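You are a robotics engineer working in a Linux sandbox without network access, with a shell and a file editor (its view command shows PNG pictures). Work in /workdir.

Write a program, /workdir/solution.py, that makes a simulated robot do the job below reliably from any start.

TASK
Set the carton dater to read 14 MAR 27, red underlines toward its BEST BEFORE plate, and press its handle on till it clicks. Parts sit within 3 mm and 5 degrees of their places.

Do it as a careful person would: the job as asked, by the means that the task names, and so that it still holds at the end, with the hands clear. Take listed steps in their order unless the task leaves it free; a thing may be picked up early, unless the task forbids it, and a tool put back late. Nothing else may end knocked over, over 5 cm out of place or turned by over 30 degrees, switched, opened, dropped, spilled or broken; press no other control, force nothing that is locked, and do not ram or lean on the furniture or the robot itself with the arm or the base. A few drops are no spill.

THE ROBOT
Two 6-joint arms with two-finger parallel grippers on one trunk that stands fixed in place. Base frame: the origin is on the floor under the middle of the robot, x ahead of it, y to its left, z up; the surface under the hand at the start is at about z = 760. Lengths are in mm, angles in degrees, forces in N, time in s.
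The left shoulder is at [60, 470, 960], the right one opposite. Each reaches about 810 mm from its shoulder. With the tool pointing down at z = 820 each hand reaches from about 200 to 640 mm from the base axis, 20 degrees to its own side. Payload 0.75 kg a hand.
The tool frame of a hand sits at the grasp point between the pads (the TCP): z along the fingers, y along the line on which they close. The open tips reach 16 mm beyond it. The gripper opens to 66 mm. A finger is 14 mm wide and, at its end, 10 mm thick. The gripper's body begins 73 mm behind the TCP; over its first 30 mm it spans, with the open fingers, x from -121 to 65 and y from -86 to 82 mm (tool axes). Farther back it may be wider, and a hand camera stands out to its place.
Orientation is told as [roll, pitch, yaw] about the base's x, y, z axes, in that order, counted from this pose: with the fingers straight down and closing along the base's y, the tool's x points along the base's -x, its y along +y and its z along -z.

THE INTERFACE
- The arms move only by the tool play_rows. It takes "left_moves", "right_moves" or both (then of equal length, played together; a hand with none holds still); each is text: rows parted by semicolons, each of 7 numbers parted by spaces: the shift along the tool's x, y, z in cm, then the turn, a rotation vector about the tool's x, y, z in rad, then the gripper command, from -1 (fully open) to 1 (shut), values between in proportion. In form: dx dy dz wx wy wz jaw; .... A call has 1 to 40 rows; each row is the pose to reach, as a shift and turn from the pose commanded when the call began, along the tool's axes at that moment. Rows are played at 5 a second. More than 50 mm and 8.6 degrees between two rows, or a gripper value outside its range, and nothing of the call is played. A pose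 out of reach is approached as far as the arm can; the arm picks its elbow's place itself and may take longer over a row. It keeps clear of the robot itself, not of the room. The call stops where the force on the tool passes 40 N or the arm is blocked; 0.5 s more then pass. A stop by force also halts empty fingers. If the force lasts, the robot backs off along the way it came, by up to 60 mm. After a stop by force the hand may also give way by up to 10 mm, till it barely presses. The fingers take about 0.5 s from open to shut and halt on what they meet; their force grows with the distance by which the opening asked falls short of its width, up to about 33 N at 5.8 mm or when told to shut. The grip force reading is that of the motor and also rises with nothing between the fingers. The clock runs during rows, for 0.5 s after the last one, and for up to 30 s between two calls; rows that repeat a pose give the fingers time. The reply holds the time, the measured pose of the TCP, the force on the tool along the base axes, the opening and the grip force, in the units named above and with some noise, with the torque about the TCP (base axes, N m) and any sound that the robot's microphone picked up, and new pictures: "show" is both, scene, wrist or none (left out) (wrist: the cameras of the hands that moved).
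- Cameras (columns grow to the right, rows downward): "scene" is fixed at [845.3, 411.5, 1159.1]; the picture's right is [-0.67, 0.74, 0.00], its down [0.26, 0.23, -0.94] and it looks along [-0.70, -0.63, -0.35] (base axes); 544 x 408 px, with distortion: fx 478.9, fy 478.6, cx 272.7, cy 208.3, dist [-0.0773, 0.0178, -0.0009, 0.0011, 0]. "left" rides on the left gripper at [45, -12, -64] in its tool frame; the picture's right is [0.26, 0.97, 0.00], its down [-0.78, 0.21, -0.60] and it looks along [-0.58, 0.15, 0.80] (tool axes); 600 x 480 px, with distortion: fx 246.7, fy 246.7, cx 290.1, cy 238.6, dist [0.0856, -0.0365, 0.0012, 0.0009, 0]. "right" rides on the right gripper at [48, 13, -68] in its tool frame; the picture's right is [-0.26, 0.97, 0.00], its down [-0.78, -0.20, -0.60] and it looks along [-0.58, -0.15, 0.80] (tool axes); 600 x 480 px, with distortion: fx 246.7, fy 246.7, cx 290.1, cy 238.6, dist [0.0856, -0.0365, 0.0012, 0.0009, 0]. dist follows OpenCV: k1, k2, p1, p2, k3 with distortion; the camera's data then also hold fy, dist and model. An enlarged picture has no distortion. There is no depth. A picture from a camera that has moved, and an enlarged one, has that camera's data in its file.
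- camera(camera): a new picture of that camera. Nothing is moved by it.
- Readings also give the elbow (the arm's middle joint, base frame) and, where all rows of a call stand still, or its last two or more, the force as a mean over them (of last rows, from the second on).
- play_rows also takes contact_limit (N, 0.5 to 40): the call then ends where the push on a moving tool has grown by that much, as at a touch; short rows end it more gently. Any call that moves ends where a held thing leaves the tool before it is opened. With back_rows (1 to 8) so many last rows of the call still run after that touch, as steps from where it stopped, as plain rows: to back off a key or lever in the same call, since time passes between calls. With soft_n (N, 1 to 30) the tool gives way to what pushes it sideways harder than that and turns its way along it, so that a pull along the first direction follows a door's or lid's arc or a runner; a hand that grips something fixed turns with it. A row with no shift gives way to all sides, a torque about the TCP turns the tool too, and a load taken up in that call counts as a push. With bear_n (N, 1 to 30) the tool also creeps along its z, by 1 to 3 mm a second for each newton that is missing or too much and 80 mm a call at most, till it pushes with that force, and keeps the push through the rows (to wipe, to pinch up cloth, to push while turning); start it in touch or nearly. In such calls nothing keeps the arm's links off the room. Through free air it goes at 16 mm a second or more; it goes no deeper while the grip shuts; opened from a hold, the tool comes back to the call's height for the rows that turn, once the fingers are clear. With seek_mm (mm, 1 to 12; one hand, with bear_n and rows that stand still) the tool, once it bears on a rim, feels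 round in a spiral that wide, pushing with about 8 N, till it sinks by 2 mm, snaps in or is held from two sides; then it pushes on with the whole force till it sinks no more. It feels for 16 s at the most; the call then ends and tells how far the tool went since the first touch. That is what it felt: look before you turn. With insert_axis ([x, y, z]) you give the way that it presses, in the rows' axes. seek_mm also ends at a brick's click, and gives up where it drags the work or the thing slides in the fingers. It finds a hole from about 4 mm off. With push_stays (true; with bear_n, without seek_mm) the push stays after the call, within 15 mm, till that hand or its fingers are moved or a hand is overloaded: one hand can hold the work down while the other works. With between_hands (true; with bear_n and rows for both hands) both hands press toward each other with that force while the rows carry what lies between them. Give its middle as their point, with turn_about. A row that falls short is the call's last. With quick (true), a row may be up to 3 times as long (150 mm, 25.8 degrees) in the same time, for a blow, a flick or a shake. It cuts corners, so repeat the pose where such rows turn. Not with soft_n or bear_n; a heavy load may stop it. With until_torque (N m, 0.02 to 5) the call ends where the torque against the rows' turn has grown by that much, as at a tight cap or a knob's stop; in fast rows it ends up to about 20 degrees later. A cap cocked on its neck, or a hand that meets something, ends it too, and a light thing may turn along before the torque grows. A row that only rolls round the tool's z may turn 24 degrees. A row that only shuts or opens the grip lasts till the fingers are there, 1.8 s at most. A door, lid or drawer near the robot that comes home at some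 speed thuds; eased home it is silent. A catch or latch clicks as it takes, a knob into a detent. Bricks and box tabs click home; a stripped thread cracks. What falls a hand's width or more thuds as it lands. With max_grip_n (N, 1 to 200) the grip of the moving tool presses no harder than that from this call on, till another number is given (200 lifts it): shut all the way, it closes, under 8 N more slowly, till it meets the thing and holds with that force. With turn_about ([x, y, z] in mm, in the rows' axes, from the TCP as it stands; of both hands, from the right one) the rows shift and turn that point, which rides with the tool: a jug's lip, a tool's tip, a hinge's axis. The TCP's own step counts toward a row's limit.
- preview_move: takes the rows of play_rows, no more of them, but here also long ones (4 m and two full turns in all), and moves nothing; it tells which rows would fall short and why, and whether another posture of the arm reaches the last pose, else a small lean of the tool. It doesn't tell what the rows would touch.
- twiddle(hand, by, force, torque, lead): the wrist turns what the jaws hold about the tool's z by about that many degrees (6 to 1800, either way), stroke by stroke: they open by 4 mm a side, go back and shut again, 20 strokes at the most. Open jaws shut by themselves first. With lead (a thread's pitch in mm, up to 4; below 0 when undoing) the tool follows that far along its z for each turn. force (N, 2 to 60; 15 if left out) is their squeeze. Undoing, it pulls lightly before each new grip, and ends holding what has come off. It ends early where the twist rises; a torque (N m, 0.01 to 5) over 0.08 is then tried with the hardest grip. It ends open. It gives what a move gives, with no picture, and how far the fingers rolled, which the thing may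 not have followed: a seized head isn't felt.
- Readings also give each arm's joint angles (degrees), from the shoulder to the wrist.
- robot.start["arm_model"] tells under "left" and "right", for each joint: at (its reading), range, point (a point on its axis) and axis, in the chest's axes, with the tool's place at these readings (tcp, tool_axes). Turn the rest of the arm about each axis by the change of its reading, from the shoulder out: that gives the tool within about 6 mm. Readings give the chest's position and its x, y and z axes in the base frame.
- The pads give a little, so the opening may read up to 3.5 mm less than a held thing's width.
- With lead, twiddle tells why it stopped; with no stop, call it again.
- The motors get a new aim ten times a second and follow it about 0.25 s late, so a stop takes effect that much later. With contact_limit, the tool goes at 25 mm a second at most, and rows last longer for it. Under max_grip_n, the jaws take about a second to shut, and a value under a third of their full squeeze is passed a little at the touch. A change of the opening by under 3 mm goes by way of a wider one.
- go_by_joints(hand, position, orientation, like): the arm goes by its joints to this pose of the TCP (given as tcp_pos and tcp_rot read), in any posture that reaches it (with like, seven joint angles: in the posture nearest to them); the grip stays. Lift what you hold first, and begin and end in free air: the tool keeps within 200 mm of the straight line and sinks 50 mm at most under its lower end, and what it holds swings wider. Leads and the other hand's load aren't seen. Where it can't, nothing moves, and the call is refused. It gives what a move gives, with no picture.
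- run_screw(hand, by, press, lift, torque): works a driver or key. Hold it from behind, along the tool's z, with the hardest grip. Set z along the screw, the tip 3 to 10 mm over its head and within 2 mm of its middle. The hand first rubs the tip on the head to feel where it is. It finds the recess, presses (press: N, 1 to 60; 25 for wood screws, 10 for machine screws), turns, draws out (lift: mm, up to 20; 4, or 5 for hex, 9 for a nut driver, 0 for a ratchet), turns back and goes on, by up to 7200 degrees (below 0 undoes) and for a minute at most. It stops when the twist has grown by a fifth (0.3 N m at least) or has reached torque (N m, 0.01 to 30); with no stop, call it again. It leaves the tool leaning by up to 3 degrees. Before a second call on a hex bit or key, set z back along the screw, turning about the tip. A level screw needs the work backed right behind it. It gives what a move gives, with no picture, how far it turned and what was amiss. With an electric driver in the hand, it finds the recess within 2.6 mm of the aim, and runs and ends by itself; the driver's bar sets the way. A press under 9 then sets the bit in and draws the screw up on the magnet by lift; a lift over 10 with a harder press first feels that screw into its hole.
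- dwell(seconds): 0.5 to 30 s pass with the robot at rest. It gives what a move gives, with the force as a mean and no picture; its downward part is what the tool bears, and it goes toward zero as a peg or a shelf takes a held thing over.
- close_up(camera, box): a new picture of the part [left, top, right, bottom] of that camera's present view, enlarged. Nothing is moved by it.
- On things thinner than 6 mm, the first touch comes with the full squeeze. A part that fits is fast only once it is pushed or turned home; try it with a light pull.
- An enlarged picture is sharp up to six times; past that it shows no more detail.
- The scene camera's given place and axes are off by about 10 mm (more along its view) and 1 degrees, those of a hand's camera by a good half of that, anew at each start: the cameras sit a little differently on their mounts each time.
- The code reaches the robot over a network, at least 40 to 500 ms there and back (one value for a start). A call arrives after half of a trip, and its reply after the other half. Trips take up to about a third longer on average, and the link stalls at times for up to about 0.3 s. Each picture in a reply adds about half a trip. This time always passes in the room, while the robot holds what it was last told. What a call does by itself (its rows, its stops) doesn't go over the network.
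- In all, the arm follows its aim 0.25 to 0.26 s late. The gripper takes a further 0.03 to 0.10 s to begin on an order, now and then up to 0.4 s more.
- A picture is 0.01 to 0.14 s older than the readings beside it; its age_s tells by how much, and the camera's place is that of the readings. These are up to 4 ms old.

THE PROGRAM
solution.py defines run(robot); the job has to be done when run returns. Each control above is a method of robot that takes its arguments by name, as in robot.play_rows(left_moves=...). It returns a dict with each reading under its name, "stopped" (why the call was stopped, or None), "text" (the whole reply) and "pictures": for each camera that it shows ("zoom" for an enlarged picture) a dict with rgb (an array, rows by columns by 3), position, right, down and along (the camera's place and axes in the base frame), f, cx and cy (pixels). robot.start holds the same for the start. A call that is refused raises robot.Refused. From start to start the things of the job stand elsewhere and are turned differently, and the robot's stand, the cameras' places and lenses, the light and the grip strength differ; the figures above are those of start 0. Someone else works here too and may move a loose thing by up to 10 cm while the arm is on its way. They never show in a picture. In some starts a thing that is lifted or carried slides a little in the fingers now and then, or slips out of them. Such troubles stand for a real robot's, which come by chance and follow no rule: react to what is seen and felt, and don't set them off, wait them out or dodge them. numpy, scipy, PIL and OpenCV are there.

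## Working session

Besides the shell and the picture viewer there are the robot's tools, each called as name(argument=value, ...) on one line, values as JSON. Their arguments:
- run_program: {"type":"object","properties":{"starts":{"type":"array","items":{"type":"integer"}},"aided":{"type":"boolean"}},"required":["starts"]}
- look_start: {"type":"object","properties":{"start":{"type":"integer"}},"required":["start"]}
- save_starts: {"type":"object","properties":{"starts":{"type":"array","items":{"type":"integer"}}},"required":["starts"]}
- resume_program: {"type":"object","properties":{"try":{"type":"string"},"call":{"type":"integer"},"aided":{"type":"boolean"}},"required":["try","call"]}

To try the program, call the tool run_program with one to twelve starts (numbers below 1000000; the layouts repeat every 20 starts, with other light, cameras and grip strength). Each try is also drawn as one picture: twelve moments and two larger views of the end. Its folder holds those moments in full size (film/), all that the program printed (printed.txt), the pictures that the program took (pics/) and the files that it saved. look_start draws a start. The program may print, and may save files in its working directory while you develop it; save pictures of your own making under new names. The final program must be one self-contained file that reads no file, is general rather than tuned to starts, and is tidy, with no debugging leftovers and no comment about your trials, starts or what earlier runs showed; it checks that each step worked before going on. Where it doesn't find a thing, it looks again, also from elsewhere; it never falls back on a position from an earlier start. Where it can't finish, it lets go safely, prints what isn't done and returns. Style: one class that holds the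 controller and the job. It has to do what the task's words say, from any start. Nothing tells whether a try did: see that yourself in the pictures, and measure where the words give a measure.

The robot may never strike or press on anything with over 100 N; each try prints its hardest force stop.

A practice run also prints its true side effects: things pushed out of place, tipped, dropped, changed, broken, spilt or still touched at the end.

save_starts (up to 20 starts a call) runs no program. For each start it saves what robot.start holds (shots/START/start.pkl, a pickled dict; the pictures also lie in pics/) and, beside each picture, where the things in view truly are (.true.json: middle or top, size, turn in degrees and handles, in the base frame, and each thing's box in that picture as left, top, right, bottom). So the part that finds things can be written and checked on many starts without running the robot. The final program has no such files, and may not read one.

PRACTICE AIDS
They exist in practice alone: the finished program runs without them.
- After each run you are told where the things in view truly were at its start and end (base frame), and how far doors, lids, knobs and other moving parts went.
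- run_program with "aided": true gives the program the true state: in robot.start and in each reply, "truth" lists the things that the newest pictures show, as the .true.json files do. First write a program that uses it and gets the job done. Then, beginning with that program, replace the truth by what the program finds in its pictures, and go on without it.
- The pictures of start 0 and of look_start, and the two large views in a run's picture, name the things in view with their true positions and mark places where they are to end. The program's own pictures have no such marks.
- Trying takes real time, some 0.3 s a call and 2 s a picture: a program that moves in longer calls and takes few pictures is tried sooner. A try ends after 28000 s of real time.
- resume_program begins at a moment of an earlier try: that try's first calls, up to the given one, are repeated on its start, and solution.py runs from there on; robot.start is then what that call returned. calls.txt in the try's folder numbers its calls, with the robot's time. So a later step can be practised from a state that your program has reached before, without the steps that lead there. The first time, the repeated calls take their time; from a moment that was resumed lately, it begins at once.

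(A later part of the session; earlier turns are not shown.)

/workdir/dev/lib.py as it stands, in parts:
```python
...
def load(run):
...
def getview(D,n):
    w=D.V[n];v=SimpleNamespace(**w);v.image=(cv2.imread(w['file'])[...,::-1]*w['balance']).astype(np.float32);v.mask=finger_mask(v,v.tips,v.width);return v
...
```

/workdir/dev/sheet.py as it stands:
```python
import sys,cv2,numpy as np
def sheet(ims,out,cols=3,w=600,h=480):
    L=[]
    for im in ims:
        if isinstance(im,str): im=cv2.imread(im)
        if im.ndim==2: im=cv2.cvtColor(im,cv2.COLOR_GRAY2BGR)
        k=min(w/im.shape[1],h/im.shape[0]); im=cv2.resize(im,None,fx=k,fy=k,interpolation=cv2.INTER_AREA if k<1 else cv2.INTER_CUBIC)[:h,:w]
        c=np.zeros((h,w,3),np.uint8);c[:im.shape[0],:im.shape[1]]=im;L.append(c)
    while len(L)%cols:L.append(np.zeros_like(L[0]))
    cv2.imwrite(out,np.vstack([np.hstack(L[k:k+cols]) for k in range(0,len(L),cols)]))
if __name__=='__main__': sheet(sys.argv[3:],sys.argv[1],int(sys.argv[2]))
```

```bash
cd /workdir/src; cat d_ctrl.py
```

```text
# --------------------------------------------------------------------------------------- job

OPENING = 38.0
CLEAR_HEIGHT = TABLE + 85  # whatever travels stays above this
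STILL = (8, 8, 4, 0.3, 0.3, 8)  # spread of the pose of a part that stands level
IN_HAND = (3, 0.7, 3, 0.7, 5, 0.7)  # the pads leave a held part free to slide and to pivot only


def grasp(depth, yaw, tilt):
    """The fingertips in a part's frame; a positive tilt lowers the camera's side of the hand."""
    return flat(0, 0, -depth, yaw) @ DOWN @ pose(turn=(0, -tilt, 0))


def hand_points(width):
    """Points on the fingers and on the gripper's body, in the frame of the tips."""
    fingers = [(x, side * (width / 2 + out * (1.5 + 0.4 * up)), -up)
               for up in (0, 4, 9, 16, 26, 38, 52) for side in (-1, 1) for out in (0, 1)
               for x in (-5 - 0.32 * up, 0, 5 + 0.22 * up)]
    body = [(x, y, z) for x in np.linspace(-125, 64, 8) for y in np.linspace(-86, 82, 7) for z in (-89, -119)]
    return np.array(fingers + body)


def gap(points, name, where):
    """How near the points come to a part."""
    points = apply(inv(where), points)
    return min(size(np.maximum(np.maximum(part.low - points, points - part.high), 0)).min()
               for part in SHAPES[name].boxes)


def corners(name):
    return np.array([corner for part in SHAPES[name].boxes
                     for corner in itertools.product(*zip(part.low, part.high))])


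class Dater:
    """Controls both arms and does the job. A step that goes wrong raises RuntimeError."""

    def __init__(self, robot):
        self.robot = robot
        self.reply = robot.start
        self.things = {}  # where each part was last seen
        self.sightings = []
        self.taken_spots = []
        self.arms = [self.new_arm(hand) for hand in HANDS]

    def new_arm(self, hand):
        picture = self.reply["pictures"][hand]
        given = inv(read_pose(self.reply, hand)) @ self.camera_pose(picture)
        camera = pose((47.5, -12.6 * SIDE[hand], -68))
        camera[:3, :3] = given[:3, :3]
        return SimpleNamespace(
            hand=hand, command=None, width=66.0, trail=np.array([FRICTION, FRICTION]), offsets=np.zeros(6),
            given=given, camera=inv(TIPS) @ camera, mount=np.zeros(3), balance=np.ones(3),
            lens=(picture["f"], np.array([picture["cx"], picture["cy"]])), holds=None, hold=None)

    # ------------------------------------------------------------------------------ moving

    def joints(self, arm):
        return backward(arm.hand, read_pose(self.reply, arm.hand))

    def tips_at(self, arm, joints):
        return forward(arm.hand, joints + arm.offsets) @ TIPS

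    def tips(self, arm):
        return self.tips_at(arm, self.joints(arm))

    def solve(self, arm, tips):
        return backward(arm.hand, tips @ inv(TIPS)) - arm.offsets

    def strain(self, arm, tips):
        """How awkward a pose is for an arm: 0 if it is easy, 100 or more if it is out of reach."""
        _, shoulder, elbow, roll, pitch, spin = self.solve(arm, tips)
        beyond = elbow < 31 or elbow > 160 or shoulder > 66 or abs(roll) > 85 or not 12 < pitch < 120
        return (100 * (beyond or abs(spin) > 168) + (max(0, 62 - elbow) / 10) ** 2
                + (max(0, abs(spin) - 145) / 20) ** 2 + (max(0, 35 - pitch) / 15) ** 2)

    def aim(self, arm, joints, ways=np.zeros(6)):
        """The command that brings the soft joints here when they come by these ways (-1, 0 or 1)."""
        spread = size((forward(arm.hand, joints)[:3, 3] - SHOULDER[arm.hand])[:2])
        sag = np.array([0, -spread / 310, -0.35, 0, 0, 0])
        falling, rising = arm.trail
        return joints + sag + np.where(ways > 0, rising, np.where(ways < 0, -falling, (rising - falling) / 2))

    def anchor(self, arm, joints):
        """Goes by joints, which makes the commanded pose known again."""
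        arm.command = self.aim(arm, joints)
        tool = forward(arm.hand, arm.command)
        angles = Rotation.from_matrix((tool @ DOWN)[:3, :3]).as_euler("xyz", degrees=True)
        self.reply = self.robot.go_by_joints(hand=arm.hand, position=tool[:3, 3].tolist(), orientation=angles.tolist(),
                                             like=list(self.reply[arm.hand + "_joint angles"]))

    def play(self, arm, commands, **options):
        """Plays joint commands as rows, with further rows where a step would be too long."""
        rows, last = [], arm.command
        for command in commands:
            step = twist(inv(forward(arm.hand, last)) @ forward(arm.hand, command))
            count = 1 + int(max(size(step[:3]) / 46, size(step[3:]) / 8.2))
            rows += [last + (command - last) * (index + 1) / count for index in range(count)]
            last = command
        jaw = 1 - arm.width / 33
        while rows:
            count = 1
            while count < min(40, len(rows)) and abs(rows[count] - arm.command).sum() < 170:
                count += 1
            origin = inv(forward(arm.hand, arm.command))
            steps = [twist(origin @ forward(arm.hand, row)) for row in rows[:count]]
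            text = "; ".join(" ".join(f"{value:.5f}" for value in (*step[:3] / 10, *np.radians(step[3:]), jaw))
                             for step in steps)
            self.reply = self.robot.play_rows(**{arm.hand + "_moves": text}, show="none", **options)
            arm.command, rows = rows[count - 1], rows[count:]
            if self.reply["stopped"]:
                reason = self.reply["stopped"]
                self.anchor(arm, self.solve(arm, raised(self.tips(arm), 15)))
                raise RuntimeError(f"the {arm.hand} arm was stopped: {reason}")

    def follow(self, arm, path, free=True):
        """Leads the joints along a path against their friction, and learns it where the way is free."""
        steps = np.diff([self.joints(arm)] + path, axis=0)
        steps[-1] = steps[-3:].sum(0)
        ways = np.sign(steps) * (abs(steps) > 0.01)
        commands = [self.aim(arm, joints, way) for joints, way in zip(path, ways)]
        self.play(arm, commands + commands[-1:] * 2 + [self.aim(arm, path[-1])])
        short = (path[-1] - self.joints(arm)) * ways[-1]
        if free:
            arm.trail += 0.6 * np.clip(short, -FRICTION, FRICTION) * [ways[-1] < 0, ways[-1] > 0]
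            arm.trail = np.clip(arm.trail, -0.2 * FRICTION, 3 * FRICTION)

    def line(self, arm, start, goal, step):
        """Joint angles along a straight line of the fingertips, setting off and arriving gently."""
        first, last = self.solve(arm, start), self.solve(arm, goal)
        count = 1 + int(1.5 * max(size(goal[:3, 3] - start[:3, 3]) / step, size(twist(inv(start) @ goal)[3:]) / 7.5,
                                  abs(last - first).max() / 7.5))
        path = []
        for share in np.linspace(0, 1, count + 1)[1:]:
            share = share**2 * (3 - 2 * share)
            between = self.tips_at(arm, first + share * (last - first))
            between[:3, 3] = start[:3, 3] + share * (goal[:3, 3] - start[:3, 3])
            path.append(self.solve(arm, between))
        return path

    def move(self, arm, goal, step=12.0, free=True):
        self.follow(arm, self.line(arm, self.tips(arm), goal, step), free)

    def lowest(self, arm, tips):
        """The height of the lowest point of a hand and of what it holds."""
        points = hand_points(arm.width)
        if arm.holds:
            points = np.r_[points, apply(arm.hold, corners(arm.holds))]
        return apply(tips, points)[:, 2].min()

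    def travel(self, arm, goal):
        """Goes up, across and down to the goal, once the other arm has made room."""
        other = self.arms[arm is self.arms[0]]
        if self.tips(other)[1, 3] * SIDE[other.hand] < 330:
            self.park(other)
        self.cross(arm, goal)

    def cross(self, arm, goal):
        start = self.tips(arm)
        stops = [start, goal]
        if size(goal[:2, 3] - start[:2, 3]) > 12 or size(twist(inv(start) @ goal)[3:]) > 10:
            stops[1:1] = [raised(end, max(0, CLEAR_HEIGHT - self.lowest(arm, end))) for end in stops]
        path = [joints for begin, end in zip(stops, stops[1:]) if size(twist(inv(begin) @ end)) > 1e-3
                for joints in self.line(arm, begin, end, 20.0 if size(end[:2, 3] - begin[:2, 3]) < 12 else 40.0)]
        if path:
            self.follow(arm, path)
        if size(self.tips(arm)[:3, 3] - goal[:3, 3]) > 20:
            self.anchor(arm, self.solve(arm, raised(self.tips(arm), 15)))
            raise RuntimeError(f"the {arm.hand} arm did not get where it should")

    def resting(self, arm):
        return flat(340, 380 * SIDE[arm.hand], 960) @ DOWN

    def park(self, arm):
        self.cross(arm, self.resting(arm))

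    def settle(self, arm, goal, point=(0, 0, 0), tolerance=0.4, slack=1.2):
        """Brings a point that rides with the tips onto its goal; the wrist alone does the last bit."""
        def miss(joints):
            tips = self.tips_at(arm, joints)
            return np.r_[apply(goal, point) - apply(tips, point), twist(goal @ inv(tips))[5]]

        for _ in range(7):
            joints = self.joints(arm)
            error = miss(joints)
            if abs(error[2]) > slack or size(error[:2]) > 3.5:
                self.move(arm, goal)
            elif size(error[:2]) > tolerance or abs(error[3]) > 2 * tolerance:
                slopes = np.array([error - miss(joints + nudge) for nudge in np.eye(6)[3:]]).T
                turn = np.linalg.lstsq(slopes[[0, 1, 3]], error[[0, 1, 3]], rcond=None)[0]
                self.follow(arm, [joints + np.r_[0, 0, 0, turn * (abs(turn) > (0.04, 0.04, 0.2))]])
            else:
                return

    def set_jaws(self, arm, width):
        if width != arm.width:
            arm.width = width
            self.play(arm, [arm.command] * 3)

    # ----------------------------------------------------------------------------- looking

    def camera_pose(self, picture):
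        matrix = pose(picture["position"])
        matrix[:3, :3] = Rotation.from_matrix(np.c_[picture["right"], picture["down"], picture["along"]]).as_matrix()
        return matrix

    def eye(self, arm, tips):
        return tips @ pose(turn=arm.mount) @ arm.camera

    def photograph(self, arm, points=None):
        """Takes the whole picture, or an enlarged one of these points."""
        low, extent = np.zeros(2), np.array([600.0, 480.0])
        if points is not None:
            focal, centre = arm.lens
            seen = apply(inv(self.eye(arm, self.tips(arm))), points)
            spots = np.clip(seen[:, :2] / np.maximum(seen[:, 2:], 1) * focal * 1.03 + centre, 0, extent)
            part = extent * np.clip((np.ptp(spots, axis=0) / extent).max(), 0.18, 1)
            low, extent = np.clip((spots.min(0) + spots.max(0) - part) / 2, 0, extent - part), part
        reply = self.robot.close_up(camera=arm.hand, box=[int(value) for value in (*low, *(low + extent))])
        return reply["pictures"]["zoom"]

    def view_of(self, arm, picture):
        joints = backward(arm.hand, self.camera_pose(picture) @ inv(arm.given))
        tips = self.tips_at(arm, joints)
        view = SimpleNamespace(image=(picture["rgb"] * arm.balance).astype(np.float32), focal=picture["f"],
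                               centre=np.array([picture["cx"], picture["cy"]]), pose=self.eye(arm, tips),
                               tips=tips, joints=joints)
        view.mask = finger_mask(view, tips, self.reply[arm.hand + "_grip_width"])
        return view

    def look(self, arm, point=None, radius=0.0):
        around = None if point is None else point + radius * np.array([(1, 0, 0), (0, 1, 0), (-1, 0, 0), (0, -1, 0),
                                                                        (.7, .7, 0), (.7, -.7, 0), (-.7, .7, 0),
                                                                        (-.7, -.7, 0)])
        return self.view_of(arm, self.photograph(arm, around))

    def vantage(self, arm, point, distance, turn=0.0):
        """A pose from which the camera has a free view of a point, leaning as little as it may."""
        x, y = point[:2] - SHOULDER[arm.hand][:2]
        stand_off = flat(0, 0, 0, turn) @ DOWN @ pose(np.array([0.26, 0, -1]) * distance - arm.camera[:3, 3])
        choices = [flat(*point, np.degrees(np.arctan2(y, x))) @ pose(turn=(0, -tilt, 0)) @ stand_off
                   for tilt in range(0, 50, 7)]
        choices = [raised(tips, max(0, CLEAR_HEIGHT - self.lowest(arm, tips))) for tips in choices]
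        costs = [self.strain(arm, tips) + 0.3 * index for index, tips in enumerate(choices)]
        return choices[np.argmin(costs)] if min(costs) < 50 else None

    def nearer_arm(self, point):
        return min(self.arms, key=lambda arm: size(point[:2] - SHOULDER[arm.hand][:2]))

    def others(self, name, arm, view):
        """The parts that may hide a part in this view."""
        found = [(SHAPES[other], where) for other, where in self.things.items() if other not in (name, "case")]
        if arm.holds not in (None, name):
            found.append((SHAPES[arm.holds], view.tips @ arm.hold))
        return found

    def track(self, arm, view, name, guess, spread, reaches):
        """Measures a part that is within a few mm of the guess."""
        fit = SimpleNamespace(pose=guess)
        for part in (reaches[:-2], reaches[-2:]):
            edges = visible_edges(SHAPES[name], fit.pose, view, self.others(name, arm, view))
            fit = fit_edges(view, fit.pose, edges, part, spread, guess)
        return fit

    # -------------------------------------------------------------------------- calibrating

    def calibrate(self):
        for arm in self.arms:
            self.anchor(arm, self.solve(arm, raised(self.resting(arm), 40)))
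        for arm in self.arms:
            pictures = []
            for x, y, z, yaw in ((330, 330, 1020, 0), (440, 240, 1000, -20), (330, 120, 1010, -20)):
                self.travel(arm, flat(x, y * SIDE[arm.hand], z, yaw * SIDE[arm.hand]) @ DOWN)
                pictures.append(self.photograph(arm))
            self.calibrate_camera(arm, pictures)
            for picture in pictures:
                self.sight(arm, self.view_of(arm, picture), ("frame", "case", "handle"))
        for name in ("frame", "case"):
            if name not in self.things:
                self.search(name)
        for arm in self.arms[::-1]:
            near, far = sorted(("frame", "case"), key=lambda name: size(self.things[name][:3, 3] - SHOULDER[arm.hand]))
            for name, distance, turn in ((far, 270, 0), (near, 280, 0), (near, 200, 125), (near, 250, 65),
                                         (near, 200, 0), (near, 250, -65), (near, 200, -125)):
                tips = self.vantage(arm, self.things[name][:3, 3], distance, turn)
                if tips is not None:
                    self.travel(arm, tips)
                    self.sight(arm, self.look(arm, self.things[name][:3, 3], 115), (name,))

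    def calibrate_camera(self, arm, pictures):
        """Takes the colour balance from the table and the camera's place from the fingers."""
        colours = np.vstack([picture["rgb"][:200:4, ::4].reshape(-1, 3) for picture in pictures]).astype(float)
        white = np.median(colours[colours.sum(1) >= np.median(colours.sum(1))], axis=0)
        arm.balance = white.mean() / white
        view = self.view_of(arm, pictures[0])
        brightest = np.max([picture["rgb"] for picture in pictures], axis=0)
        view.image, view.mask, view.pose = 16 * np.sqrt(brightest.astype(np.float32)), 0 * view.mask, arm.camera
        edges = finger_edges(self.reply[arm.hand + "_grip_width"])
        fits = [fit_edges(view, start, edges, (2.5, 1.5, 0.8, 0.6), (9, 9, 9, 0.3, 0.3, 0.3))
                for start in best_offsets(view, np.eye(4), edges, offsets((21, 1.5), (21, 1.5), (24, 2)), 0.9)[:8]]
        arm.camera = pose(-max(fits, key=lambda fit: fit.count).pose[:3, 3]) @ arm.camera

    def sight(self, arm, view, names):
        """Looks for large parts, and refits the arms' calibration to all that has been seen."""
        for name in names:
            fit = find_large(view, name, 6.0)
            if fit is not None:
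                self.things[name] = levelled(fit.pose)
                if name != "handle":
                    self.sightings.append((arm, view.joints, name, inv(view.pose) @ fit.pose))
        if self.sightings:
            self.adjust()

    def adjust(self):
        """Fits the joints' offsets and the cameras' turns so that all sightings agree and lie level."""
        names = sorted({sighting[2] for sighting in self.sightings})

        def misses(values):
            for arm, own in zip(self.arms, values[:18].reshape(2, 9)):
                arm.offsets, arm.mount = own[:6], own[6:]
            for name, (x, y, yaw) in zip(names, values[18:].reshape(-1, 3)):
                self.things[name] = flat(x, y, TABLE + SHAPES[name].height, yaw)
            errors = []
            for arm, joints, name, seen in self.sightings:
                error = twist(inv(self.things[name]) @ self.eye(arm, self.tips_at(arm, joints)) @ seen)
                if name == "case" and abs(error[5]) > 90:
                    error = twist(pose(error[:3], error[3:]) @ flat(0, 0, 0, 180))
                errors.append(error / (1, 1, 1.5, 1.2 if name == "frame" else 0.5, 0.5, 0.3) * 220 / size(seen[:3, 3]))
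            return np.r_[np.ravel(errors), values[:18] / np.tile((2, 2, 2, 5, 5, 5, 0.8, 0.8, 0.8), 2)]

        values = np.concatenate([np.r_[arm.offsets, arm.mount] for arm in self.arms]
                                + [np.r_[self.things[name][:2, 3], heading(self.things[name])] for name in names])
        for loss in ("soft_l1", "cauchy"):
            values = least_squares(misses, values, loss=loss, f_scale=2.0, x_scale="jac", max_nfev=20).x
        misses(values)

    def search(self, name):
        raise RuntimeError(f"the {name} was not found")
```

```bash
cd /workdir/src; cat e_test.py z_debug.py; cat ../dev/lib.py; ls ../dev ../runs
```

```text
def run(robot):
    d = Dater(robot)
    d.calibrate()
    r = robot.close_up(camera='left', box=[0, 0, 600, 480]); print({k: v for k, v in r.items() if k != 'pictures'}); print({k: v for k, v in r['pictures']['zoom'].items() if k != 'rgb'})
    L, R = d.arms
    case = d.things['case']
    d.travel(L, d.vantage(L, case[:3, 3], 230, 0))
    v = d.look(L, case[:3, 3], 110)
    for b in find_blocks(v):
        d.things[b.name] = b.pose; print(b.name, b.score, b.pose[:3, 3])
    for name in ('4', 'MAR'):
        d.set_jaws(L, OPENING)
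        g = min([grasp(10, y, 0) for y in (0, 180)], key=lambda g: d.strain(L, d.things[name] @ g))
        for h in (45, 16):
            d.travel(L, raised(d.things[name] @ g, h))
            v = d.look(L, d.things[name][:3, 3], 30)
            f = d.track(L, v, name, read_top(v, d.things[name])[0].pose, STILL, (2, 1.2, .7, .4, .4)); d.things[name] = levelled(f.pose)
        home = d.things[name]
        d.settle(L, raised(home @ g, 14), tolerance=.6, slack=2)
        d.move(L, home @ g); d.settle(L, home @ g, tolerance=.6)
        t0 = d.tips(L)
        d.set_jaws(L, 0.); print('width', d.reply['left_grip_width'], d.reply['left_grip_force'], twist(inv(t0) @ d.tips(L)))
        L.holds, L.hold = name, inv(d.tips(L)) @ d.things.pop(name)
        d.move(L, raised(d.tips(L), 40), free=False)
        for T in (None, flat(*home[:2, 3], 900, heading(home)) @ g, flat(280, 300, 800, heading(home)) @ g):
            if T is not None: d.travel(L, T)
            v = d.look(L, apply(d.tips(L) @ L.hold, (0, 0, -14)), 22)
            f = d.track(L, v, name, v.tips @ L.hold, IN_HAND, (2, 1.2, .7, .4, .4)); L.hold = inv(v.tips) @ f.pose; print('hold', twist(inv(L.hold) @ inv(g)))
        # put on the table
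        spot = flat(280, 300 - 60 * (name == '4'), 791, heading(home))
        d.travel(L, raised(spot, 8) @ inv(L.hold)); d.move(L, raised(spot, -4) @ inv(L.hold), step=4, free=False)
        print('top at', (d.tips(L) @ L.hold)[:3, 3])
        d.set_jaws(L, OPENING); d.things[name] = levelled(d.tips(L) @ L.hold); L.holds = None
        d.move(L, raised(d.tips(L), 25))
        v = d.look(L, apply(d.things[name], (0, 0, -12)), 24)
        f = d.track(L, v, name, d.things[name], STILL, (2, 1.2, .7, .4, .4)); d.things[name] = levelled(f.pose)
    for turn in (-120, -30, 60, 150):
        p = apply(d.things[name], (0, 0, -15)); T = flat(*p, turn) @ DOWN @ pose(turn=(0, -15, 0)) @ pose((12, 0, -40))
        if d.strain(L, T) < 50:
            d.set_jaws(L, 66.); d.travel(L, T); v = d.look(L, p, 24)
            d.track(L, v, name, d.things[name], STILL, (2, 1.2, .7, .4, .4))
    hd = d.things['handle']
    for turn, dist in ((0, 220), (90, 180), (-90, 180), (140, 200)):
        T = d.vantage(R, apply(hd, (0, 0, -35)), dist, turn)
        d.travel(R, T); v = d.look(R, apply(hd, (0, 0, -35)), 105); f = find_large(v, 'handle', .3)
        if f: hd = d.things['handle'] = levelled(f.pose); DBG.fits.append((v.n, 'handle', f)); print('handle', f.score, hd[:3, 3], heading(hd))
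    g = min([grasp(14, y, 0) for y in (0, 180)], key=lambda g: d.strain(R, hd @ g))
    d.set_jaws(R, OPENING); d.travel(R, raised(hd @ g, 30)); d.look(R); d.move(R, hd @ g); d.settle(R, hd @ g); d.set_jaws(R, 0.)
    print('width', d.reply['right_grip_width']); R.holds, R.hold = 'handle', inv(d.tips(R)) @ d.things.pop('handle')
    d.move(R, raised(d.tips(R), 40), free=False)
    goal = min([d.things['frame'] @ flat(0, 6, 67.5, y) for y in (0, 180)], key=lambda T: d.strain(R, T @ g))
    for h in (60, 14):
        d.travel(R, raised(goal, h) @ inv(R.hold)); d.look(R); v = d.view_of(R, d.photograph(R, apply(d.tips(R), [(70, 50, 50), (70, -50, 50), (-10, 50, 50), (-10, -50, 50), (0, 0, -14)])))
        d.track(R, v, 'frame', d.things['frame'], STILL, (3, 2, 1, .6, .5)); d.track(R, v, 'handle', v.tips @ R.hold, IN_HAND, (3, 2, 1, .6, .5))
    for h in (8, 4, 0, -5, -10, -20, -30):
        d.move(R, raised(goal, h) @ inv(R.hold), step=4, free=False); print('h', h, (d.tips(R) @ R.hold)[:3, 3] - goal[:3, 3], [l for l in d.reply['text'].split('\n') if not l.startswith(('left', 'right_', 'chest'))])
    d.look(R)
    d.set_jaws(R, OPENING); R.holds = None; d.move(R, raised(d.tips(R), 80)); d.look(R)


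import pickle, time
np.set_printoptions(precision=2, suppress=True, linewidth=200)
DBG = SimpleNamespace(views=[], fits=[], pics=0, moves=[], truth=None)


def _wrap():
    C = Dater
    follow, view_of, photograph = C.follow, C.view_of, C.photograph

    def f(self, arm, path, free=True):
        q0 = self.joints(arm); tr = arm.trail.copy()
        follow(self, arm, path, free)
        q = self.joints(arm)
        e = self.tips_at(arm, q)[:3, 3] - self.tips_at(arm, path[-1])[:3, 3]
        DBG.moves.append((self.reply['clock'], arm.hand, q0, np.array(path), q, tr, free, self.reply[arm.hand + '_wrist_force']))
        if VERBOSE:
            print('   mv %.1f' % self.reply['clock'], arm.hand[0], len(path), 'd', self.tips_at(arm, path[-1])[:3, 3] - self.tips_at(arm, q0)[:3, 3], 'err', e, 'dq', q - path[-1], '' if free else ('F', self.reply[arm.hand + '_wrist_force']))
    C.follow = f

    def ph(self, arm, points=None):
        p = photograph(self, arm, points); DBG.pics += 1; p['n'] = DBG.pics
        return p
    C.photograph = ph

    def vo(self, arm, p):
        v = view_of(self, arm, p); v.n = p['n']
        DBG.views.append(dict(n=p['n'], hand=arm.hand, focal=v.focal, centre=v.centre, pose=v.pose, tips=v.tips, joints=v.joints, balance=arm.balance, width=self.reply[arm.hand + '_grip_width'], things=dict(self.things), holds=arm.holds, hold=arm.hold, clock=self.reply['clock'], camera=arm.camera, mount=arm.mount))
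        return v
    C.view_of = vo
    track = C.track

    def tk(self, arm, view, name, guess, *a, **k):
        fit = track(self, arm, view, name, guess, *a, **k)
        DBG.fits.append((view.n, name, fit))
        print('  pic', view.n, 'track', name, 'score %.2f n %d' % (fit.score, fit.count), 'moved', twist(inv(guess) @ fit.pose), 'at', fit.pose[:3, 3], '%.1f' % heading(fit.pose))
        return fit
    C.track = tk
    for n in [n for n in ('calibrate', 'search', 'take', 'put_down', 'insert', 'seated', 'press', 'recover', 'inspect', 'choose_grasp', 'choose_spot') if hasattr(C, n)]:
        def mk(n, g):
            def w(self, *a, **k):
                print('%.1f' % self.reply['clock'], '>>', n, [x.hand if hasattr(x, 'hand') else x if isinstance(x, str) else twist(x) if getattr(x, 'shape', 0) == (4, 4) else '.' for x in a])
                r = g(self, *a, **k)
                if n == 'calibrate':
                    for arm in self.arms: print(arm.hand, 'offsets', arm.offsets, 'mount', arm.mount, 'cam', arm.camera[:3, 3], 'bal', arm.balance)
                    for arm, j, name, seen in self.sightings: print('  ', arm.hand, name, twist(inv(self.things[name]) @ self.eye(arm, self.tips_at(arm, j)) @ seen))
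                    print({k: (v[:3, 3], round(heading(v), 1)) for k, v in self.things.items()})
                if isinstance(r, (bool, np.bool_)): print('   ->', r)
                return r
            setattr(C, n, w)
        mk(n, getattr(C, n))


VERBOSE = True
_wrap()
_run = run


def run(robot):
    try:
        _run(robot)
    finally:
        pickle.dump(vars(DBG), open('dbg.pkl', 'wb'))
import os,pickle,json,glob,time
exec(''.join(open('/workdir/src/'+f).read() for f in('a_geo.py','b_shapes.py','c_vision.py')))
from sheet import sheet
np.set_printoptions(precision=2,suppress=True,linewidth=200)
def mkview(p,rd=None,h=None,shift=(0,0,0)):
    im=p['rgb'];K=np.array([[p['f'],0,p['cx']],[0,p.get('fy',p['f']),p['cy']],[0,0,1.]]);edge_=None
    if 'dist' in p:
        m=cv2.initUndistortRectifyMap(K,np.array(p['dist']),None,K,im.shape[1::-1],cv2.CV_32FC1)
        edge_=cv2.erode(cv2.remap(np.ones(im.shape[:2],np.uint8),*m,0),np.ones((7,7)))==0;im=cv2.remap(im,*m,cv2.INTER_CUBIC)
    U,_,V=np.linalg.svd(np.c_[p['right'],p['down'],p['along']]);T=pose(p['position']);T[:3,:3]=U@V
    v=SimpleNamespace(image=im.astype(np.float32),focal=p['f'],centre=np.array([p['cx'],p['cy']]),pose=T,mask=np.zeros(im.shape[:2],np.float32))
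    if rd is not None: v.mask=finger_mask(v,read_pose(rd,h)@pose(shift)@TIPS,rd[h+'_grip_width'])
    if edge_ is not None: v.mask[edge_]=1
    return v
def draw(v,fits,k=1,mask=True):
    im=v.image.clip(0,255).astype(np.uint8)[...,::-1].copy()
    if mask: im[...,0][v.mask>0]=120
    im=cv2.resize(im,None,fx=k,fy=k,interpolation=cv2.INTER_CUBIC)
    for f in fits:
        if f is None: continue
        if hasattr(f,'edges'):
            for u,g in zip(project(v,apply(f.pose,f.edges[:,:3])),f.good):
                if abs(u).max()<5000: cv2.circle(im,tuple(np.round(((u+.5)*k-.5)*16).astype(int)),12,(0,255,0) if g else (255,0,255),-1,cv2.LINE_AA,4)
        else:
            u=project(v,apply(f.pose,np.c_[rectangle(-10,10,-13,13),np.zeros(4)]))*k
            cv2.polylines(im,[u.astype(np.int32)],True,(0,255,0));cv2.putText(im,'%s %.2f'%(f.name,f.score),tuple(u[0].astype(int)),0,.45,(255,255,0),1)
    return im
def load(run):
    d=glob.glob(f'/workdir/runs/{run}*')[0];D=SimpleNamespace(**pickle.load(open(d+'/dbg.pkl','rb')));D.dir=d
    files=sorted(glob.glob(d+'/pics/*zoom.json'));meta=[json.load(open(f)) for f in files];D.V={};k=0;last=None
    for w in D.views:
        if w['n'] not in D.V:
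            while not(abs(meta[k]['f']-w['focal'])<.06 and abs(meta[k]['cx']-w['centre'][0])<.06 and abs(meta[k]['cy']-w['centre'][1])<.06):k+=1
            w['file']=files[k][:-4]+'png';k+=1
        else: w['file']=D.V[w['n']]['file']
        D.V[w['n']]=w
    return D
def getview(D,n):
    w=D.V[n];v=SimpleNamespace(**w);v.image=(cv2.imread(w['file'])[...,::-1]*w['balance']).astype(np.float32);v.mask=finger_mask(v,v.tips,v.width);return v
def show(D,ns,out='a.png',cols=3,k=1,fits=True,mask=False):
    L=[]
    for n in ns:
        im=draw(getview(D,n),[f for m,_,f in D.fits if m==n] if fits else [],k,mask);cv2.putText(im,str(n),(5,22),0,.8,(0,255,255),2);L.append(im)
    sheet(L,out,cols,int(600*k),int(480*k))
../dev:
a.png
b.png
base.py
calib.pkl
geo1.py
geofit.py
glyphs.pkl
kin.py
lib.py
m_left.png
m_right.png
m_scene.png
mont.py
plot.py
reach.py
sheet.py
t1.py
t10.py
t11.py
t12.py
t13.py
t14.py
t2.py
t3.py
t4.py
t5.py
t6.py
t7.py
t8.py
t9.py
tops.pkl
tri.py
vis.py

../runs:
002_start1
003_start0
004_start0
005_start0
005_start1
005_start2
006_start2
006_start4
007_start4
008_start0
008_start1
009_start1
```

```bash
cd /workdir/dev; cat geofit.py t14.py sheet.py; cat ../runs/009_start1/printed.txt | cut -c1-220 | tail -120; ls ../runs/009_start1 ../runs/009_start1/film
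```

```text
from lib import *
def geofit(build,p0,psig,views,poses,sig,reaches,iters=3,verbose=True):
    """build(p,k)->shape; poses[k] initial pose for views[k]; sig[k] prior spread"""
    p=np.array(p0,float);n=len(p);X=np.zeros((len(views),6));P0=list(poses)
    for reach in reaches:
        H=np.diag(1/np.r_[psig,np.ravel(sig)]**2);z=np.r_[p-p0,X.ravel()];g=-H@z;fits=[];rows=[]
        for k,v in enumerate(views):
            T=P0[k]@pose(X[k,:3],X[k,3:]);E=visible_edges(build(p,k),T,v,getattr(v,'others',()));seen=inv(v.pose)@T;sc=v.focal/seen[2,3]
            nor,tg,found,clear=seek_edges(v,seen,E,max(2,reach*sc));pts=apply(seen,E[:,:3]);e=tg-(pixels(v,pts)*nor).sum(1)
            pull=(np.c_[nor,-(nor*pts[:,:2]).sum(1)/pts[:,2]]*v.focal/pts[:,2:])@seen[:3,:3]
            J=np.zeros((len(E),len(z)));J[:,n+6*k:n+6*k+6]=np.c_[pull,np.radians(np.cross(E[:,:3],pull))]
            for j in range(n):
                q=p.copy();q[j]+=1e-3;E2=visible_edges(build(q,k),T,v,getattr(v,'others',()))
                d=np.linalg.norm(E[:,None,:3]-E2[None,:,:3],axis=2);dd=(E2[d.argmin(1),:3]-E[:,:3])/1e-3*(d.min(1)<.01)[:,None]
                J[:,j]=(dd*pull).sum(1)
            rows.append((J/sc,e/sc,found&clear,max(.06,.4/sc)));fits.append(SimpleNamespace(pose=T,edges=E,good=found&clear&(abs(e)<max(1,.2*sc))))
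        dz=np.zeros(len(z))
        for it in range(6):
            A=H.copy();b=g.copy()
            for J,e,ok,s in rows:
                w=ok/(1+((e-J@dz)/max(1.5*s,.7*reach/(1+it)))**2)**2/s**2/4;A+=J.T@(J*w[:,None]);b+=J.T@(w*e)
            dz=np.linalg.solve(A,b)
        p+=dz[:n];X+=dz[n:].reshape(-1,6)
        if verbose: print(reach,p,[round(float(f.good.mean()),2) for f in fits])
    return p,X,fits
from geofit import *
D=load('009_start1');V=[getview(D,n) for n in(37,38,39,40,41)]
def build(p,k):
    gx,gy,gz,r,f0,f1,fy,fz,bx,by,bz,p0,p1,py,hh=p
    B=[box((-gx,-gy,hh-67.5-gz),(gx,gy,hh-67.5),r,(-1,1,0))]
    for s in(1,-1):
        B+=[box((min(s*p0,s*p1),-py,-67.5+bz),(max(s*p0,s*p1),py,hh-67.5-gz),.5,BRIGHTER),box((min(s*f0,s*f1),-fy,-67.5),(max(s*f0,s*f1),fy,-67.5+fz),.3,BRIGHTER)]
    return shape([outline_edges(rectangle(-bx,bx,-by,by),(1,0,0),1.5,-67.5+bz-1)],B,1.5)
# hand-picked corners in the side view
log,pics=pickle.load(open('../runs/007_start4/data.pkl','rb'))
sheet([((pics[k][3]['rgb'][130:390,60:530,::-1]/255)**.55*255).astype(np.uint8) for k in(18,)],'a.png',1,1880,1040)
print({k:v for k,v in pics[18][3].items() if k!='rgb'})
v=mkview(pics[18][3],pics[18][4],'right')
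U=(np.array([(100,222),(283,192),(70,320),(260,287),(192,560),(1533,72),(1752,325),(172,582),(1772,338),(343,430),(434,413),(1403,262),(1502,243)])+.5)/4-.5+(60,130)
t=[t for t in pics[18][5] if t['name']=='dater handle'][0];T0=flat(*t['centre'][:2],760,t['yaw'])
if apply(inv(T0),v.pose[:3,3])[1]>0:T0=T0@flat(0,0,0,180)
def res(z):
    fz,by,bz,f0,p0,p1,py=z[6:];P=np.array([(78,-18,0),(f0,-18,0),(78,-18,fz),(f0,-18,fz),(78,18,fz),(-f0,-18,fz),(-78,18,fz),(78,by,bz),(-78,by,bz),(p1,-py,bz),(p0,-py,bz),(-p0,-py,bz),(-p1,-py,bz)])
    return np.r_[(project(v,apply(T0@pose(z[:3],z[3:6]),P))-U).ravel(),(z[7]-14.3)*3,(z[3:6])/2]
s=least_squares(res,[0,0,0,0,0,0,14,14,18,58,43,51,4]);print(s.x,s.fun)
T18=T0@pose(s.x[:3],s.x[3:6])@pose((0,0,67.5))
p0=[58,10,20,4,58,78,18,s.x[6],78,14,s.x[8],*s.x[10:],67.5]
H=flat(388.5,-415.5,827.5,162.7);P=[H]*5
for p in pics[13:20]:
    V.append(mkview(p[3],p[4],'right'));P.append(T18)
for k,v in enumerate(V):
    S=build(p0,0);c=[]
    for T in best_offsets(v,P[k],visible_edges(S,P[k],v),offsets((12,1.5),(12,1.5),(0,1) if k<5 else (9,3),(4,2)),1.2)[:12]:
        c.append(fit_edges(v,T,visible_edges(S,T,v),(3,2,1),(5,5,.5,.3,.3,3) if k<5 else (5,5,5,2,2,4)))
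    P[k]=max(c,key=lambda f:f.count).pose
sig=[(3,3,.7,.4,.4,2)]*5+[(5,5,5,3,3,3)]*7
p,X,F=geofit(build,p0,[3]*15,V,P,sig,(3,3,2,1.5,1,1,.7,.7,.5))
for k,f in enumerate(F): print(twist(inv(H if k<5 else T18)@f.pose))
sheet([draw(v,[f],1,False) for v,f in zip(V,F)],'a.png',4,500,400)
import sys,cv2,numpy as np
def sheet(ims,out,cols=3,w=600,h=480):
    L=[]
    for im in ims:
        if isinstance(im,str): im=cv2.imread(im)
        if im.ndim==2: im=cv2.cvtColor(im,cv2.COLOR_GRAY2BGR)
        k=min(w/im.shape[1],h/im.shape[0]); im=cv2.resize(im,None,fx=k,fy=k,interpolation=cv2.INTER_AREA if k<1 else cv2.INTER_CUBIC)[:h,:w]
        c=np.zeros((h,w,3),np.uint8);c[:im.shape[0],:im.shape[1]]=im;L.append(c)
    while len(L)%cols:L.append(np.zeros_like(L[0]))
    cv2.imwrite(out,np.vstack([np.hstack(L[k:k+cols]) for k in range(0,len(L),cols)]))
if __name__=='__main__': sheet(sys.argv[3:],sys.argv[1],int(sys.argv[2]))
   left case [-1.95  0.9   3.92  1.   -0.35  0.13]
   left case [ 0.61 -0.34 -0.13 -0.19  0.28  0.01]
   left case [ 0.48 -0.09 -0.39  0.06  0.32 -0.02]
   left case [ 0.33 -0.44 -0.39  0.28  0.15  0.02]
{'case': (array([333.31, 116.33, 774.  ]), np.float64(89.9)), 'frame': (array([ 374.08, -108.35,  778.  ]), np.float64(30.6)), 'handle': (array([ 366.3 , -410.58,  827.28]), np.float64(163.8))}
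{'stopped': None, 'text': '0.97 times; it has an f, cx and cy of its own', '0.97 times; it has an f, cx and cy of its own': ''}
{'position': array([385.8, 127.1, 972.3]), 'right': array([ 0.25, -0.97, -0.01]), 'down': array([-0.76, -0.2 ,  0.61]), 'along': array([-0.6 , -0.15, -0.79]), 'f': 238.6, 'cx': 286.2, 'cy': 239.8, 'age_s': 0.054}
   mv 157.2 l 25 d [-14.81  22.99  30.61] err [ 0.02 -0.4   2.25] dq [-0.01 -0.26 -0.06 -0.04  0.05  0.27] 
1 0.9886144995689392 [302.08  95.65 796.  ]
7 0.9845617413520813 [302.05 180.01 796.  ]
2 0.9836544394493103 [364.32 137.65 796.  ]
4 0.9815007448196411 [364.33  53.01 796.  ]
MAY 0.9768222570419312 [302.09 137.84 796.  ]
9 0.9765084981918335 [364.3   95.33 796.  ]
MAR 0.954196572303772 [364.29 179.82 796.  ]
3 0.8673622608184814 [302.04  53.35 796.  ]
   mv 164.2 l 10 d [ 36.33 -80.32 -91.37] err [ 1.05 -0.11  1.36] dq [ 0.09  0.01 -0.29 -0.    0.24  0.1 ] 
  pic 22 track 4 score 0.92 n 255 moved [ 0.01 -0.15  0.06  0.07 -0.06 -0.55] at [365.17  55.   796.06] -90.3
   mv 166.8 l 3 d [ -0.21   2.1  -30.3 ] err [ 0.27 -1.96  1.45] dq [-0.12  0.14 -0.57  0.05  0.33 -0.1 ] 
  pic 23 track 4 score 0.96 n 266 moved [ 0.19  0.2  -0.18  0.08 -0.05  0.  ] at [365.37  55.31 795.87] -90.3
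   mv 169.1 l 1 d [-0.07  2.27 -3.64] err [ 0.79 -1.6   2.14] dq [-0.06 -0.02 -0.41  0.06  0.19 -0.12] 
   mv 170.8 l 1 d [-0.79  1.6  -2.14] err [-0.3   1.06 -1.69] dq [ 0.12  0.03  0.3  -0.21 -0.22  0.27] 
   mv 172.5 l 1 d [ 0.3  -1.06 -0.02] err [-0.02  0.38  0.3 ] dq [ 0.06 -0.05  0.04 -0.1   0.07  0.16] 
   mv 174.4 l 2 d [  0.01  -0.38 -12.59] err [0.4  0.22 0.5 ] dq [ 0.07 -0.06  0.   -0.06  0.03  0.19] 
width 24.7 33.1 [-0.87  0.74 -0.2  -0.18 -0.21  0.  ]
   mv 178.9 l 6 d [-0.  0. 40.] err [-1.72  1.22 -4.14] dq [-0.02  0.13  0.6  -0.13 -0.47 -0.07] ('F', [0.5, -1.1, -0.5])
  pic 24 track 4 score 0.93 n 207 moved [ 1.55  1.24  0.68  0.53 -2.24  0.07] at [364.8   56.39 832.58] -90.1
hold [-0.95 -0.13  0.06 -0.37  1.97 -0.17]
   mv 182.2 l 6 d [ 0.59 -0.56 67.57] err [-0.62  1.8  -4.13] dq [ 0.02  0.07  0.68  0.1  -0.43 -0.2 ] 
  pic 25 track 4 score 0.92 n 213 moved [ 0.09 -0.   -0.19  0.34 -0.07  0.04] at [365.24  56.63 895.82] -89.8
hold [-1.03 -0.12  0.25 -0.72  2.04 -0.21]
   mv 188.1 l 19 d [-84.75 242.89 -95.87] err [ 0.98  0.37 -0.46] dq [ 0.14  0.19 -0.15  0.1   0.03  0.01] 
  pic 26 track 4 score 0.92 n 214 moved [ 0.02  0.   -0.13  0.13  0.11 -0.04] at [281.16 300.2  799.05] -90.0
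hold [-1.05 -0.12  0.37 -0.85  1.93 -0.18]
   mv 193.4 l 15 d [ -1.25 -58.98  -0.16] err [-0.67  0.49 -1.42] dq [-0.05  0.25  0.01  0.04  0.   -0.21] 
   mv 195.7 l 4 d [  0.67  -0.49 -10.58] err [ 0.64 -0.43  3.33] dq [ 0.09 -0.63  0.06 -0.14  0.2   0.21] ('F', [-1.8, 2.0, 11.0])
top at [280.61 239.63 790.34]
   mv 199.6 l 4 d [ 0. -0. 25.] err [ 0.09 -0.44  0.93] dq [ 0.05 -0.12 -0.08 -0.19  0.13  0.11] 
  pic 27 track 4 score 0.91 n 252 moved [-2.17 -0.92 -0.23  0.05 -0.05 -0.32] at [280.51 240.74 790.22] -90.6
   mv 203.6 l 10 d [ 82.97 -59.61  24.26] err [1.29 0.4  2.81] dq [ 0.07 -0.48  0.17  0.2  -0.18 -0.01] 
  pic 28 track MAR score 0.94 n 282 moved [-0.25  0.02  0.05  0.07  0.02 -0.3 ] at [364.31 180.56 796.05] -90.4
   mv 206.3 l 3 d [ -1.26   0.34 -31.76] err [-0.68  0.9  -0.67] dq [ 0.02 -0.12  0.37  0.01 -0.31  0.03] 
  pic 29 track MAR score 0.96 n 286 moved [ 0.04 -0.09 -0.15  0.07  0.06  0.11] at [364.23 180.52 795.91] -90.3
   mv 208.5 l 1 d [ 0.6  -0.94 -0.01] err [ 0.23 -0.15  0.4 ] dq [ 0.02 -0.04 -0.03 -0.05  0.02  0.21] 
   mv 210.4 l 2 d [ -0.24   0.16 -15.86] err [-0.73  0.05 -1.31] dq [ 0.02  0.06  0.22 -0.21 -0.31  0.43] 
   mv 212.1 l 1 d [ 0.73 -0.05  1.31] err [ 0.58 -0.72  0.8 ] dq [ 0.02  0.05 -0.29 -0.1   0.27  0.35] 
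   mv 213.7 l 1 d [-0.58  0.72  0.01] err [0.26 0.17 0.  ] dq [-0.03  0.02 -0.04  0.17  0.04 -0.18] 
width 24.9 33.3 [-0.31  0.07 -0.19  0.11 -0.09  0.1 ]
   mv 218.2 l 6 d [ 0. -0. 40.] err [-0.29  0.42 -0.85] dq [-0.03  0.1   0.04  0.11  0.01 -0.1 ] ('F', [-0.6, 1.0, -0.3])
  pic 30 track MAR score 0.99 n 246 moved [ 1.13  0.51  0.29  0.56 -0.62 -0.27] at [364.32 180.4  835.18] -90.4
hold [-0.95 -0.13  0.73 -0.82  0.79  0.21]
   mv 221.3 l 5 d [-0.05 -0.28 63.94] err [-0.24  0.29 -1.24] dq [-0.05  0.14  0.05  0.13 -0.03 -0.15] 
  pic 31 track MAR score 1.00 n 254 moved [ 0.02 -0.01 -0.05  0.25  0.09 -0.05] at [364.28 180.54 897.66] -90.4
hold [-0.97 -0.12  0.78 -1.07  0.7   0.26]
   mv 225.9 l 13 d [-83.99 119.19 -98.76] err [ 1.25 -0.48  0.23] dq [ 0.05  0.28 -0.51  0.07  0.52  0.16] 
  pic 32 track MAR score 0.98 n 251 moved [ 0.02 -0.01 -0.07  0.11 -0.03  0.02] at [281.54 299.76 799.04] -90.6
hold [-0.99 -0.11  0.85 -1.18  0.73  0.23]
   mv 228.2 l 1 d [-1.56  1.59 -0.38] err [-0.28  0.45 -0.56] dq [ 0.06  0.01  0.16 -0.05 -0.21  0.08] 
   mv 230.7 l 5 d [  0.28  -0.45 -11.44] err [-0.01 -0.19  3.09] dq [-0.01 -0.69  0.1  -0.05  0.33  0.24] ('F', [-1.7, 1.9, 6.3])
top at [279.96 299.84 790.09]
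   mv 234.5 l 4 d [ 0.  0. 25.] err [ 0.92 -0.49  1.06] dq [ 0.14 -0.12 -0.14 -0.21  0.1   0.43] 
  pic 33 track MAR score 0.45 n 136 moved [-0.8   0.31  0.96 -0.06 -0.01  0.36] at [279.86 300.04 791.24] -90.1
   mv 241.8 l 18 d [10.42 18.69  4.37] err [-0.93  1.01 -1.04] dq [ 0.1   0.11  0.15  0.04 -0.03  0.24] 
  pic 34 track MAR score 0.44 n 131 moved [-0.63  0.71 -0.05  0.02  0.02 -0.34] at [280.57 300.67 791.19] -90.5
   mv 251.3 l 32 d [-29.05  -9.04   1.04] err [-0.39  0.49  0.58] dq [ 0.24 -0.21  0.02 -0.77  0.22  0.93] 
  pic 35 track MAR score 0.98 n 290 moved [-0.35  0.15 -1.17  0.37 -0.07 -0.63] at [280.   300.39 790.07] -90.7
   mv 259.9 l 28 d [  8.42 -30.46  -0.58] err [ 0.16  0.27 -1.32] dq [ 0.    0.34 -0.08  0.11 -0.01 -0.32] 
  pic 36 track MAR score 0.99 n 296 moved [-0.2  -0.69 -1.39  0.16 -0.03 -0.45] at [279.16 300.24 789.85] -90.6
   mv 267.8 l 25 d [ 70.96  98.7  149.55] err [-0.62 -0.11  0.35] dq [-0.1  -0.3   0.23  0.06 -0.18 -0.24] 
   mv 270.3 r 5 d [ 15.44 -45.56 -32.82] err [ 0.14 -0.41 -1.72] dq [-0.    0.44 -0.13 -0.12  0.11  0.1 ] 
handle 0.6818181818181818 [ 389.58 -418.24  830.46] 162.54401769549654
   mv 276.6 r 18 d [ 45.78   9.03 -35.1 ] err [1.04 0.39 0.66] dq [-0.03  0.04 -0.2   0.11  0.04 -0.07] 
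   mv 287.2 r 36 d [-28.3   -1.8   -0.66] err [-0.74 -0.16  0.93] dq [-0.03 -0.29  0.16  0.03  0.03  0.05] 
handle 0.642023346303502 [ 389.25 -415.57  839.96] 162.83973568540037
   mv 300.1 r 46 d [26.65 11.86 28.57] err [-0.9  -0.65 -1.21] dq [-0.17  0.15  0.06  0.15  0.14 -0.27] 
   mv 312.1 r 34 d [-12.66  -7.76 -64.23] err [ 0.97 -0.98  0.4 ] dq [-0.18  0.   -0.1  -0.02 -0.03 -0.08] 
   mv 315.0 r 4 d [ -0.97   0.98 -30.4 ] err [1.73 0.52 1.5 ] dq [ 0.06 -0.11 -0.23 -0.05  0.03  0.11] 
   mv 316.7 r 1 d [-1.73 -0.52 -1.5 ] err [0.87 0.44 0.39] dq [ 0.01  0.01 -0.13  0.08 -0.01 -0.14] 
   mv 318.3 r 1 d [-0.87 -0.45  0.01] err [ 0.   -0.1   0.02] dq [-0.01  0.01 -0.02 -0.01  0.03  0.08] 
width 19.2
   mv 322.7 r 6 d [ 0.  0. 40.] err [ 0.15  0.22 -1.93] dq [ 0.    0.41 -0.11  0.05 -0.03 -0.01] ('F', [1.8, 0.3, -0.5])
   mv 327.5 r 16 d [-18.15 312.27  27.47] err [1.02 0.49 2.63] dq [-0.05 -0.06 -0.43 -0.02  0.35  0.19] 
  pic 43 track frame score 0.95 n 79 moved [-0.3  -0.76  0.56  0.    0.04  0.05] at [ 374.2  -109.16  778.56] 30.7
  pic 43 track handle score 0.77 n 70 moved [ 0.11 -0.75 -3.17  0.13  2.7  -0.06] at [ 371.52 -102.07  904.83] -149.7
   mv 330.8 r 4 d [ -1.02  -0.49 -48.63] err [ 0.49 -0.26  6.76] dq [-0.03 -0.8   0.   -0.08  0.38  0.2 ] 
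  pic 45 track frame score 0.87 n 59 moved [ 0.84  1.14  0.37 -0.    0.03 -0.43] at [ 374.21 -106.93  778.37] 30.2
  pic 45 track handle score 0.70 n 61 moved [-0.81 -0.83  3.16 -0.2   1.83 -0.18] at [ 371.83 -102.09  869.67] -149.7
   mv 334.3 r 5 d [ -0.49   0.26 -12.76] err [ 0.39  1.8  11.28] dq [ 0.12 -1.27 -0.12 -0.05  0.43  0.23] ('F', [-2.9, -3.4, 15.3])
h 8 [ 0.24  1.63 19.28] ['clock: 334.3', "right joints allow a turn about the tool's z of: [150.0, -190.0]"]
   mv 337.0 r 6 d [ -0.39  -1.8  -15.28] err [ 0.83  2.31 14.84] dq [ 0.08 -1.69 -0.12  0.04  0.5   0.23] ('F', [-3.7, -5.0, 17.0])
h 4 [ 0.64  2.07 18.83] ['clock: 337.0', "right joints allow a turn about the tool's z of: [150.0, -190.0]"]
   mv 340.1 r 8 d [ -0.83  -2.31 -18.84] err [ 1.91  2.16 18.1 ] dq [ 0.02 -2.06 -0.16 -0.06  0.62  0.1 ] ('F', [-6.8, -8.2, 15.9])
h 0 [ 1.65  1.88 18.1 ] ['clock: 340.1', "right joints allow a turn about the tool's z of: [150.0, -190.0]"]
   mv 343.4 r 9 d [ -1.91  -2.16 -23.1 ] err [ 2.49  2.37 22.26] dq [-0.   -2.61 -0.06 -0.11  0.66  0.19] ('F', [-6.3, -6.6, 22.3])
h -5 [ 2.17  2.03 17.25] ['clock: 343.4', "right joints allow a turn about the tool's z of: [150.0, -190.0]"]
   mv 347.1 r 11 d [ -2.49  -2.37 -27.26] err [ 3.21  3.2  26.4 ] dq [ 0.03 -3.13 -0.01 -0.18  0.63  0.13] ('F', [-6.4, -8.0, 24.8])
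h -10 [ 2.79  2.77 16.39] ['clock: 347.1', "right joints allow a turn about the tool's z of: [150.0, -190.0]"]
Traceback (most recent call last):
  File "solution.py", line 925, in run
    _run(robot)
    ~~~~^^^^^^^
  File "solution.py", line 861, in run
    d.move(R, raised(goal, h) @ inv(R.hold), step=4, free=False); print('h', h, (d.tips(R) @ R.hold)[:3, 3] - goal[:3, 3], [l for l in d.reply['text'].split('\n') if not l.startswith(('left', 'right_', 'chest'))])
    ~~~~~~^^^^^^^^^^^^^^^^^^^^^^^^^^^^^^^^^^^^^^^^^^^^^^^^^^^^^^
  File "solution.py", line 607, in move
    self.follow(arm, self.line(arm, self.tips(arm), goal, step), free)
    ~~~~~~~~~~~^^^^^^^^^^^^^^^^^^^^^^^^^^^^^^^^^^^^^^^^^^^^^^^^^^^^^^^
  File "solution.py", line 877, in f
    follow(self, arm, path, free)
    ~~~~~~^^^^^^^^^^^^^^^^^^^^^^^
  File "solution.py", line 587, in follow
    self.play(arm, commands + commands[-1:] * 2 + [self.aim(arm, path[-1])])
    ~~~~~~~~~^^^^^^^^^^^^^^^^^^^^^^^^^^^^^^^^^^^^^^^^^^^^^^^^^^^^^^^^^^^^^^^
  File "solution.py", line 579, in play
    raise RuntimeError(f"the {arm.hand} arm was stopped: {reason}")
RuntimeError: the right arm was stopped: stopped in row 13 (right hand): the force on the tool passed its limit at 40 N (the readings are from after the stop); the commanded pose is now the measured one
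../runs/009_start1:
calls.txt
dbg.pkl
film
film.png
pics
printed.txt
solution.py

../runs/009_start1/film:
00_0s.png
01_20s.png
02_49s.png
03_72s.png
04_93s.png
05_117s.png
06_148s.png
07_176s.png
08_211s.png
09_257s.png
10_303s.png
11_352s.png
```

View /workdir/start0/pics/000_scene.png

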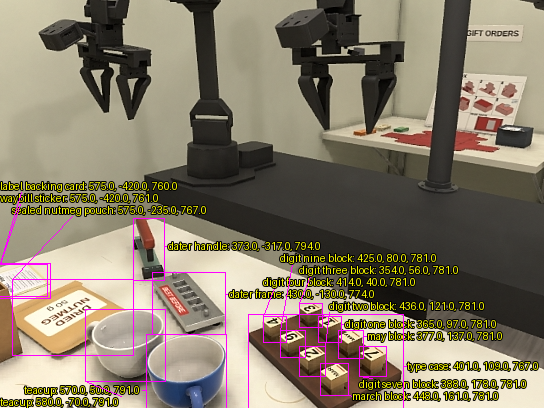

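```bash
cd /workdir/dev; cat > t15.py <<'E'
from geofit import *
D=load('009_start1')
L=[]
for n in (24,25,26,30,31,32,27,33,34,35,36,23):
    v=getview(D,n); im=((v.image.clip(0,255)/255)**.7*255).astype(np.uint8)[...,::-1].copy(); cv2.putText(im,str(n),(5,22),0,.8,(0,255,255),2); L.append(im)
sheet(L,'a.png',4,480,384)
E
python t15.py
```

```text
(no output)
```

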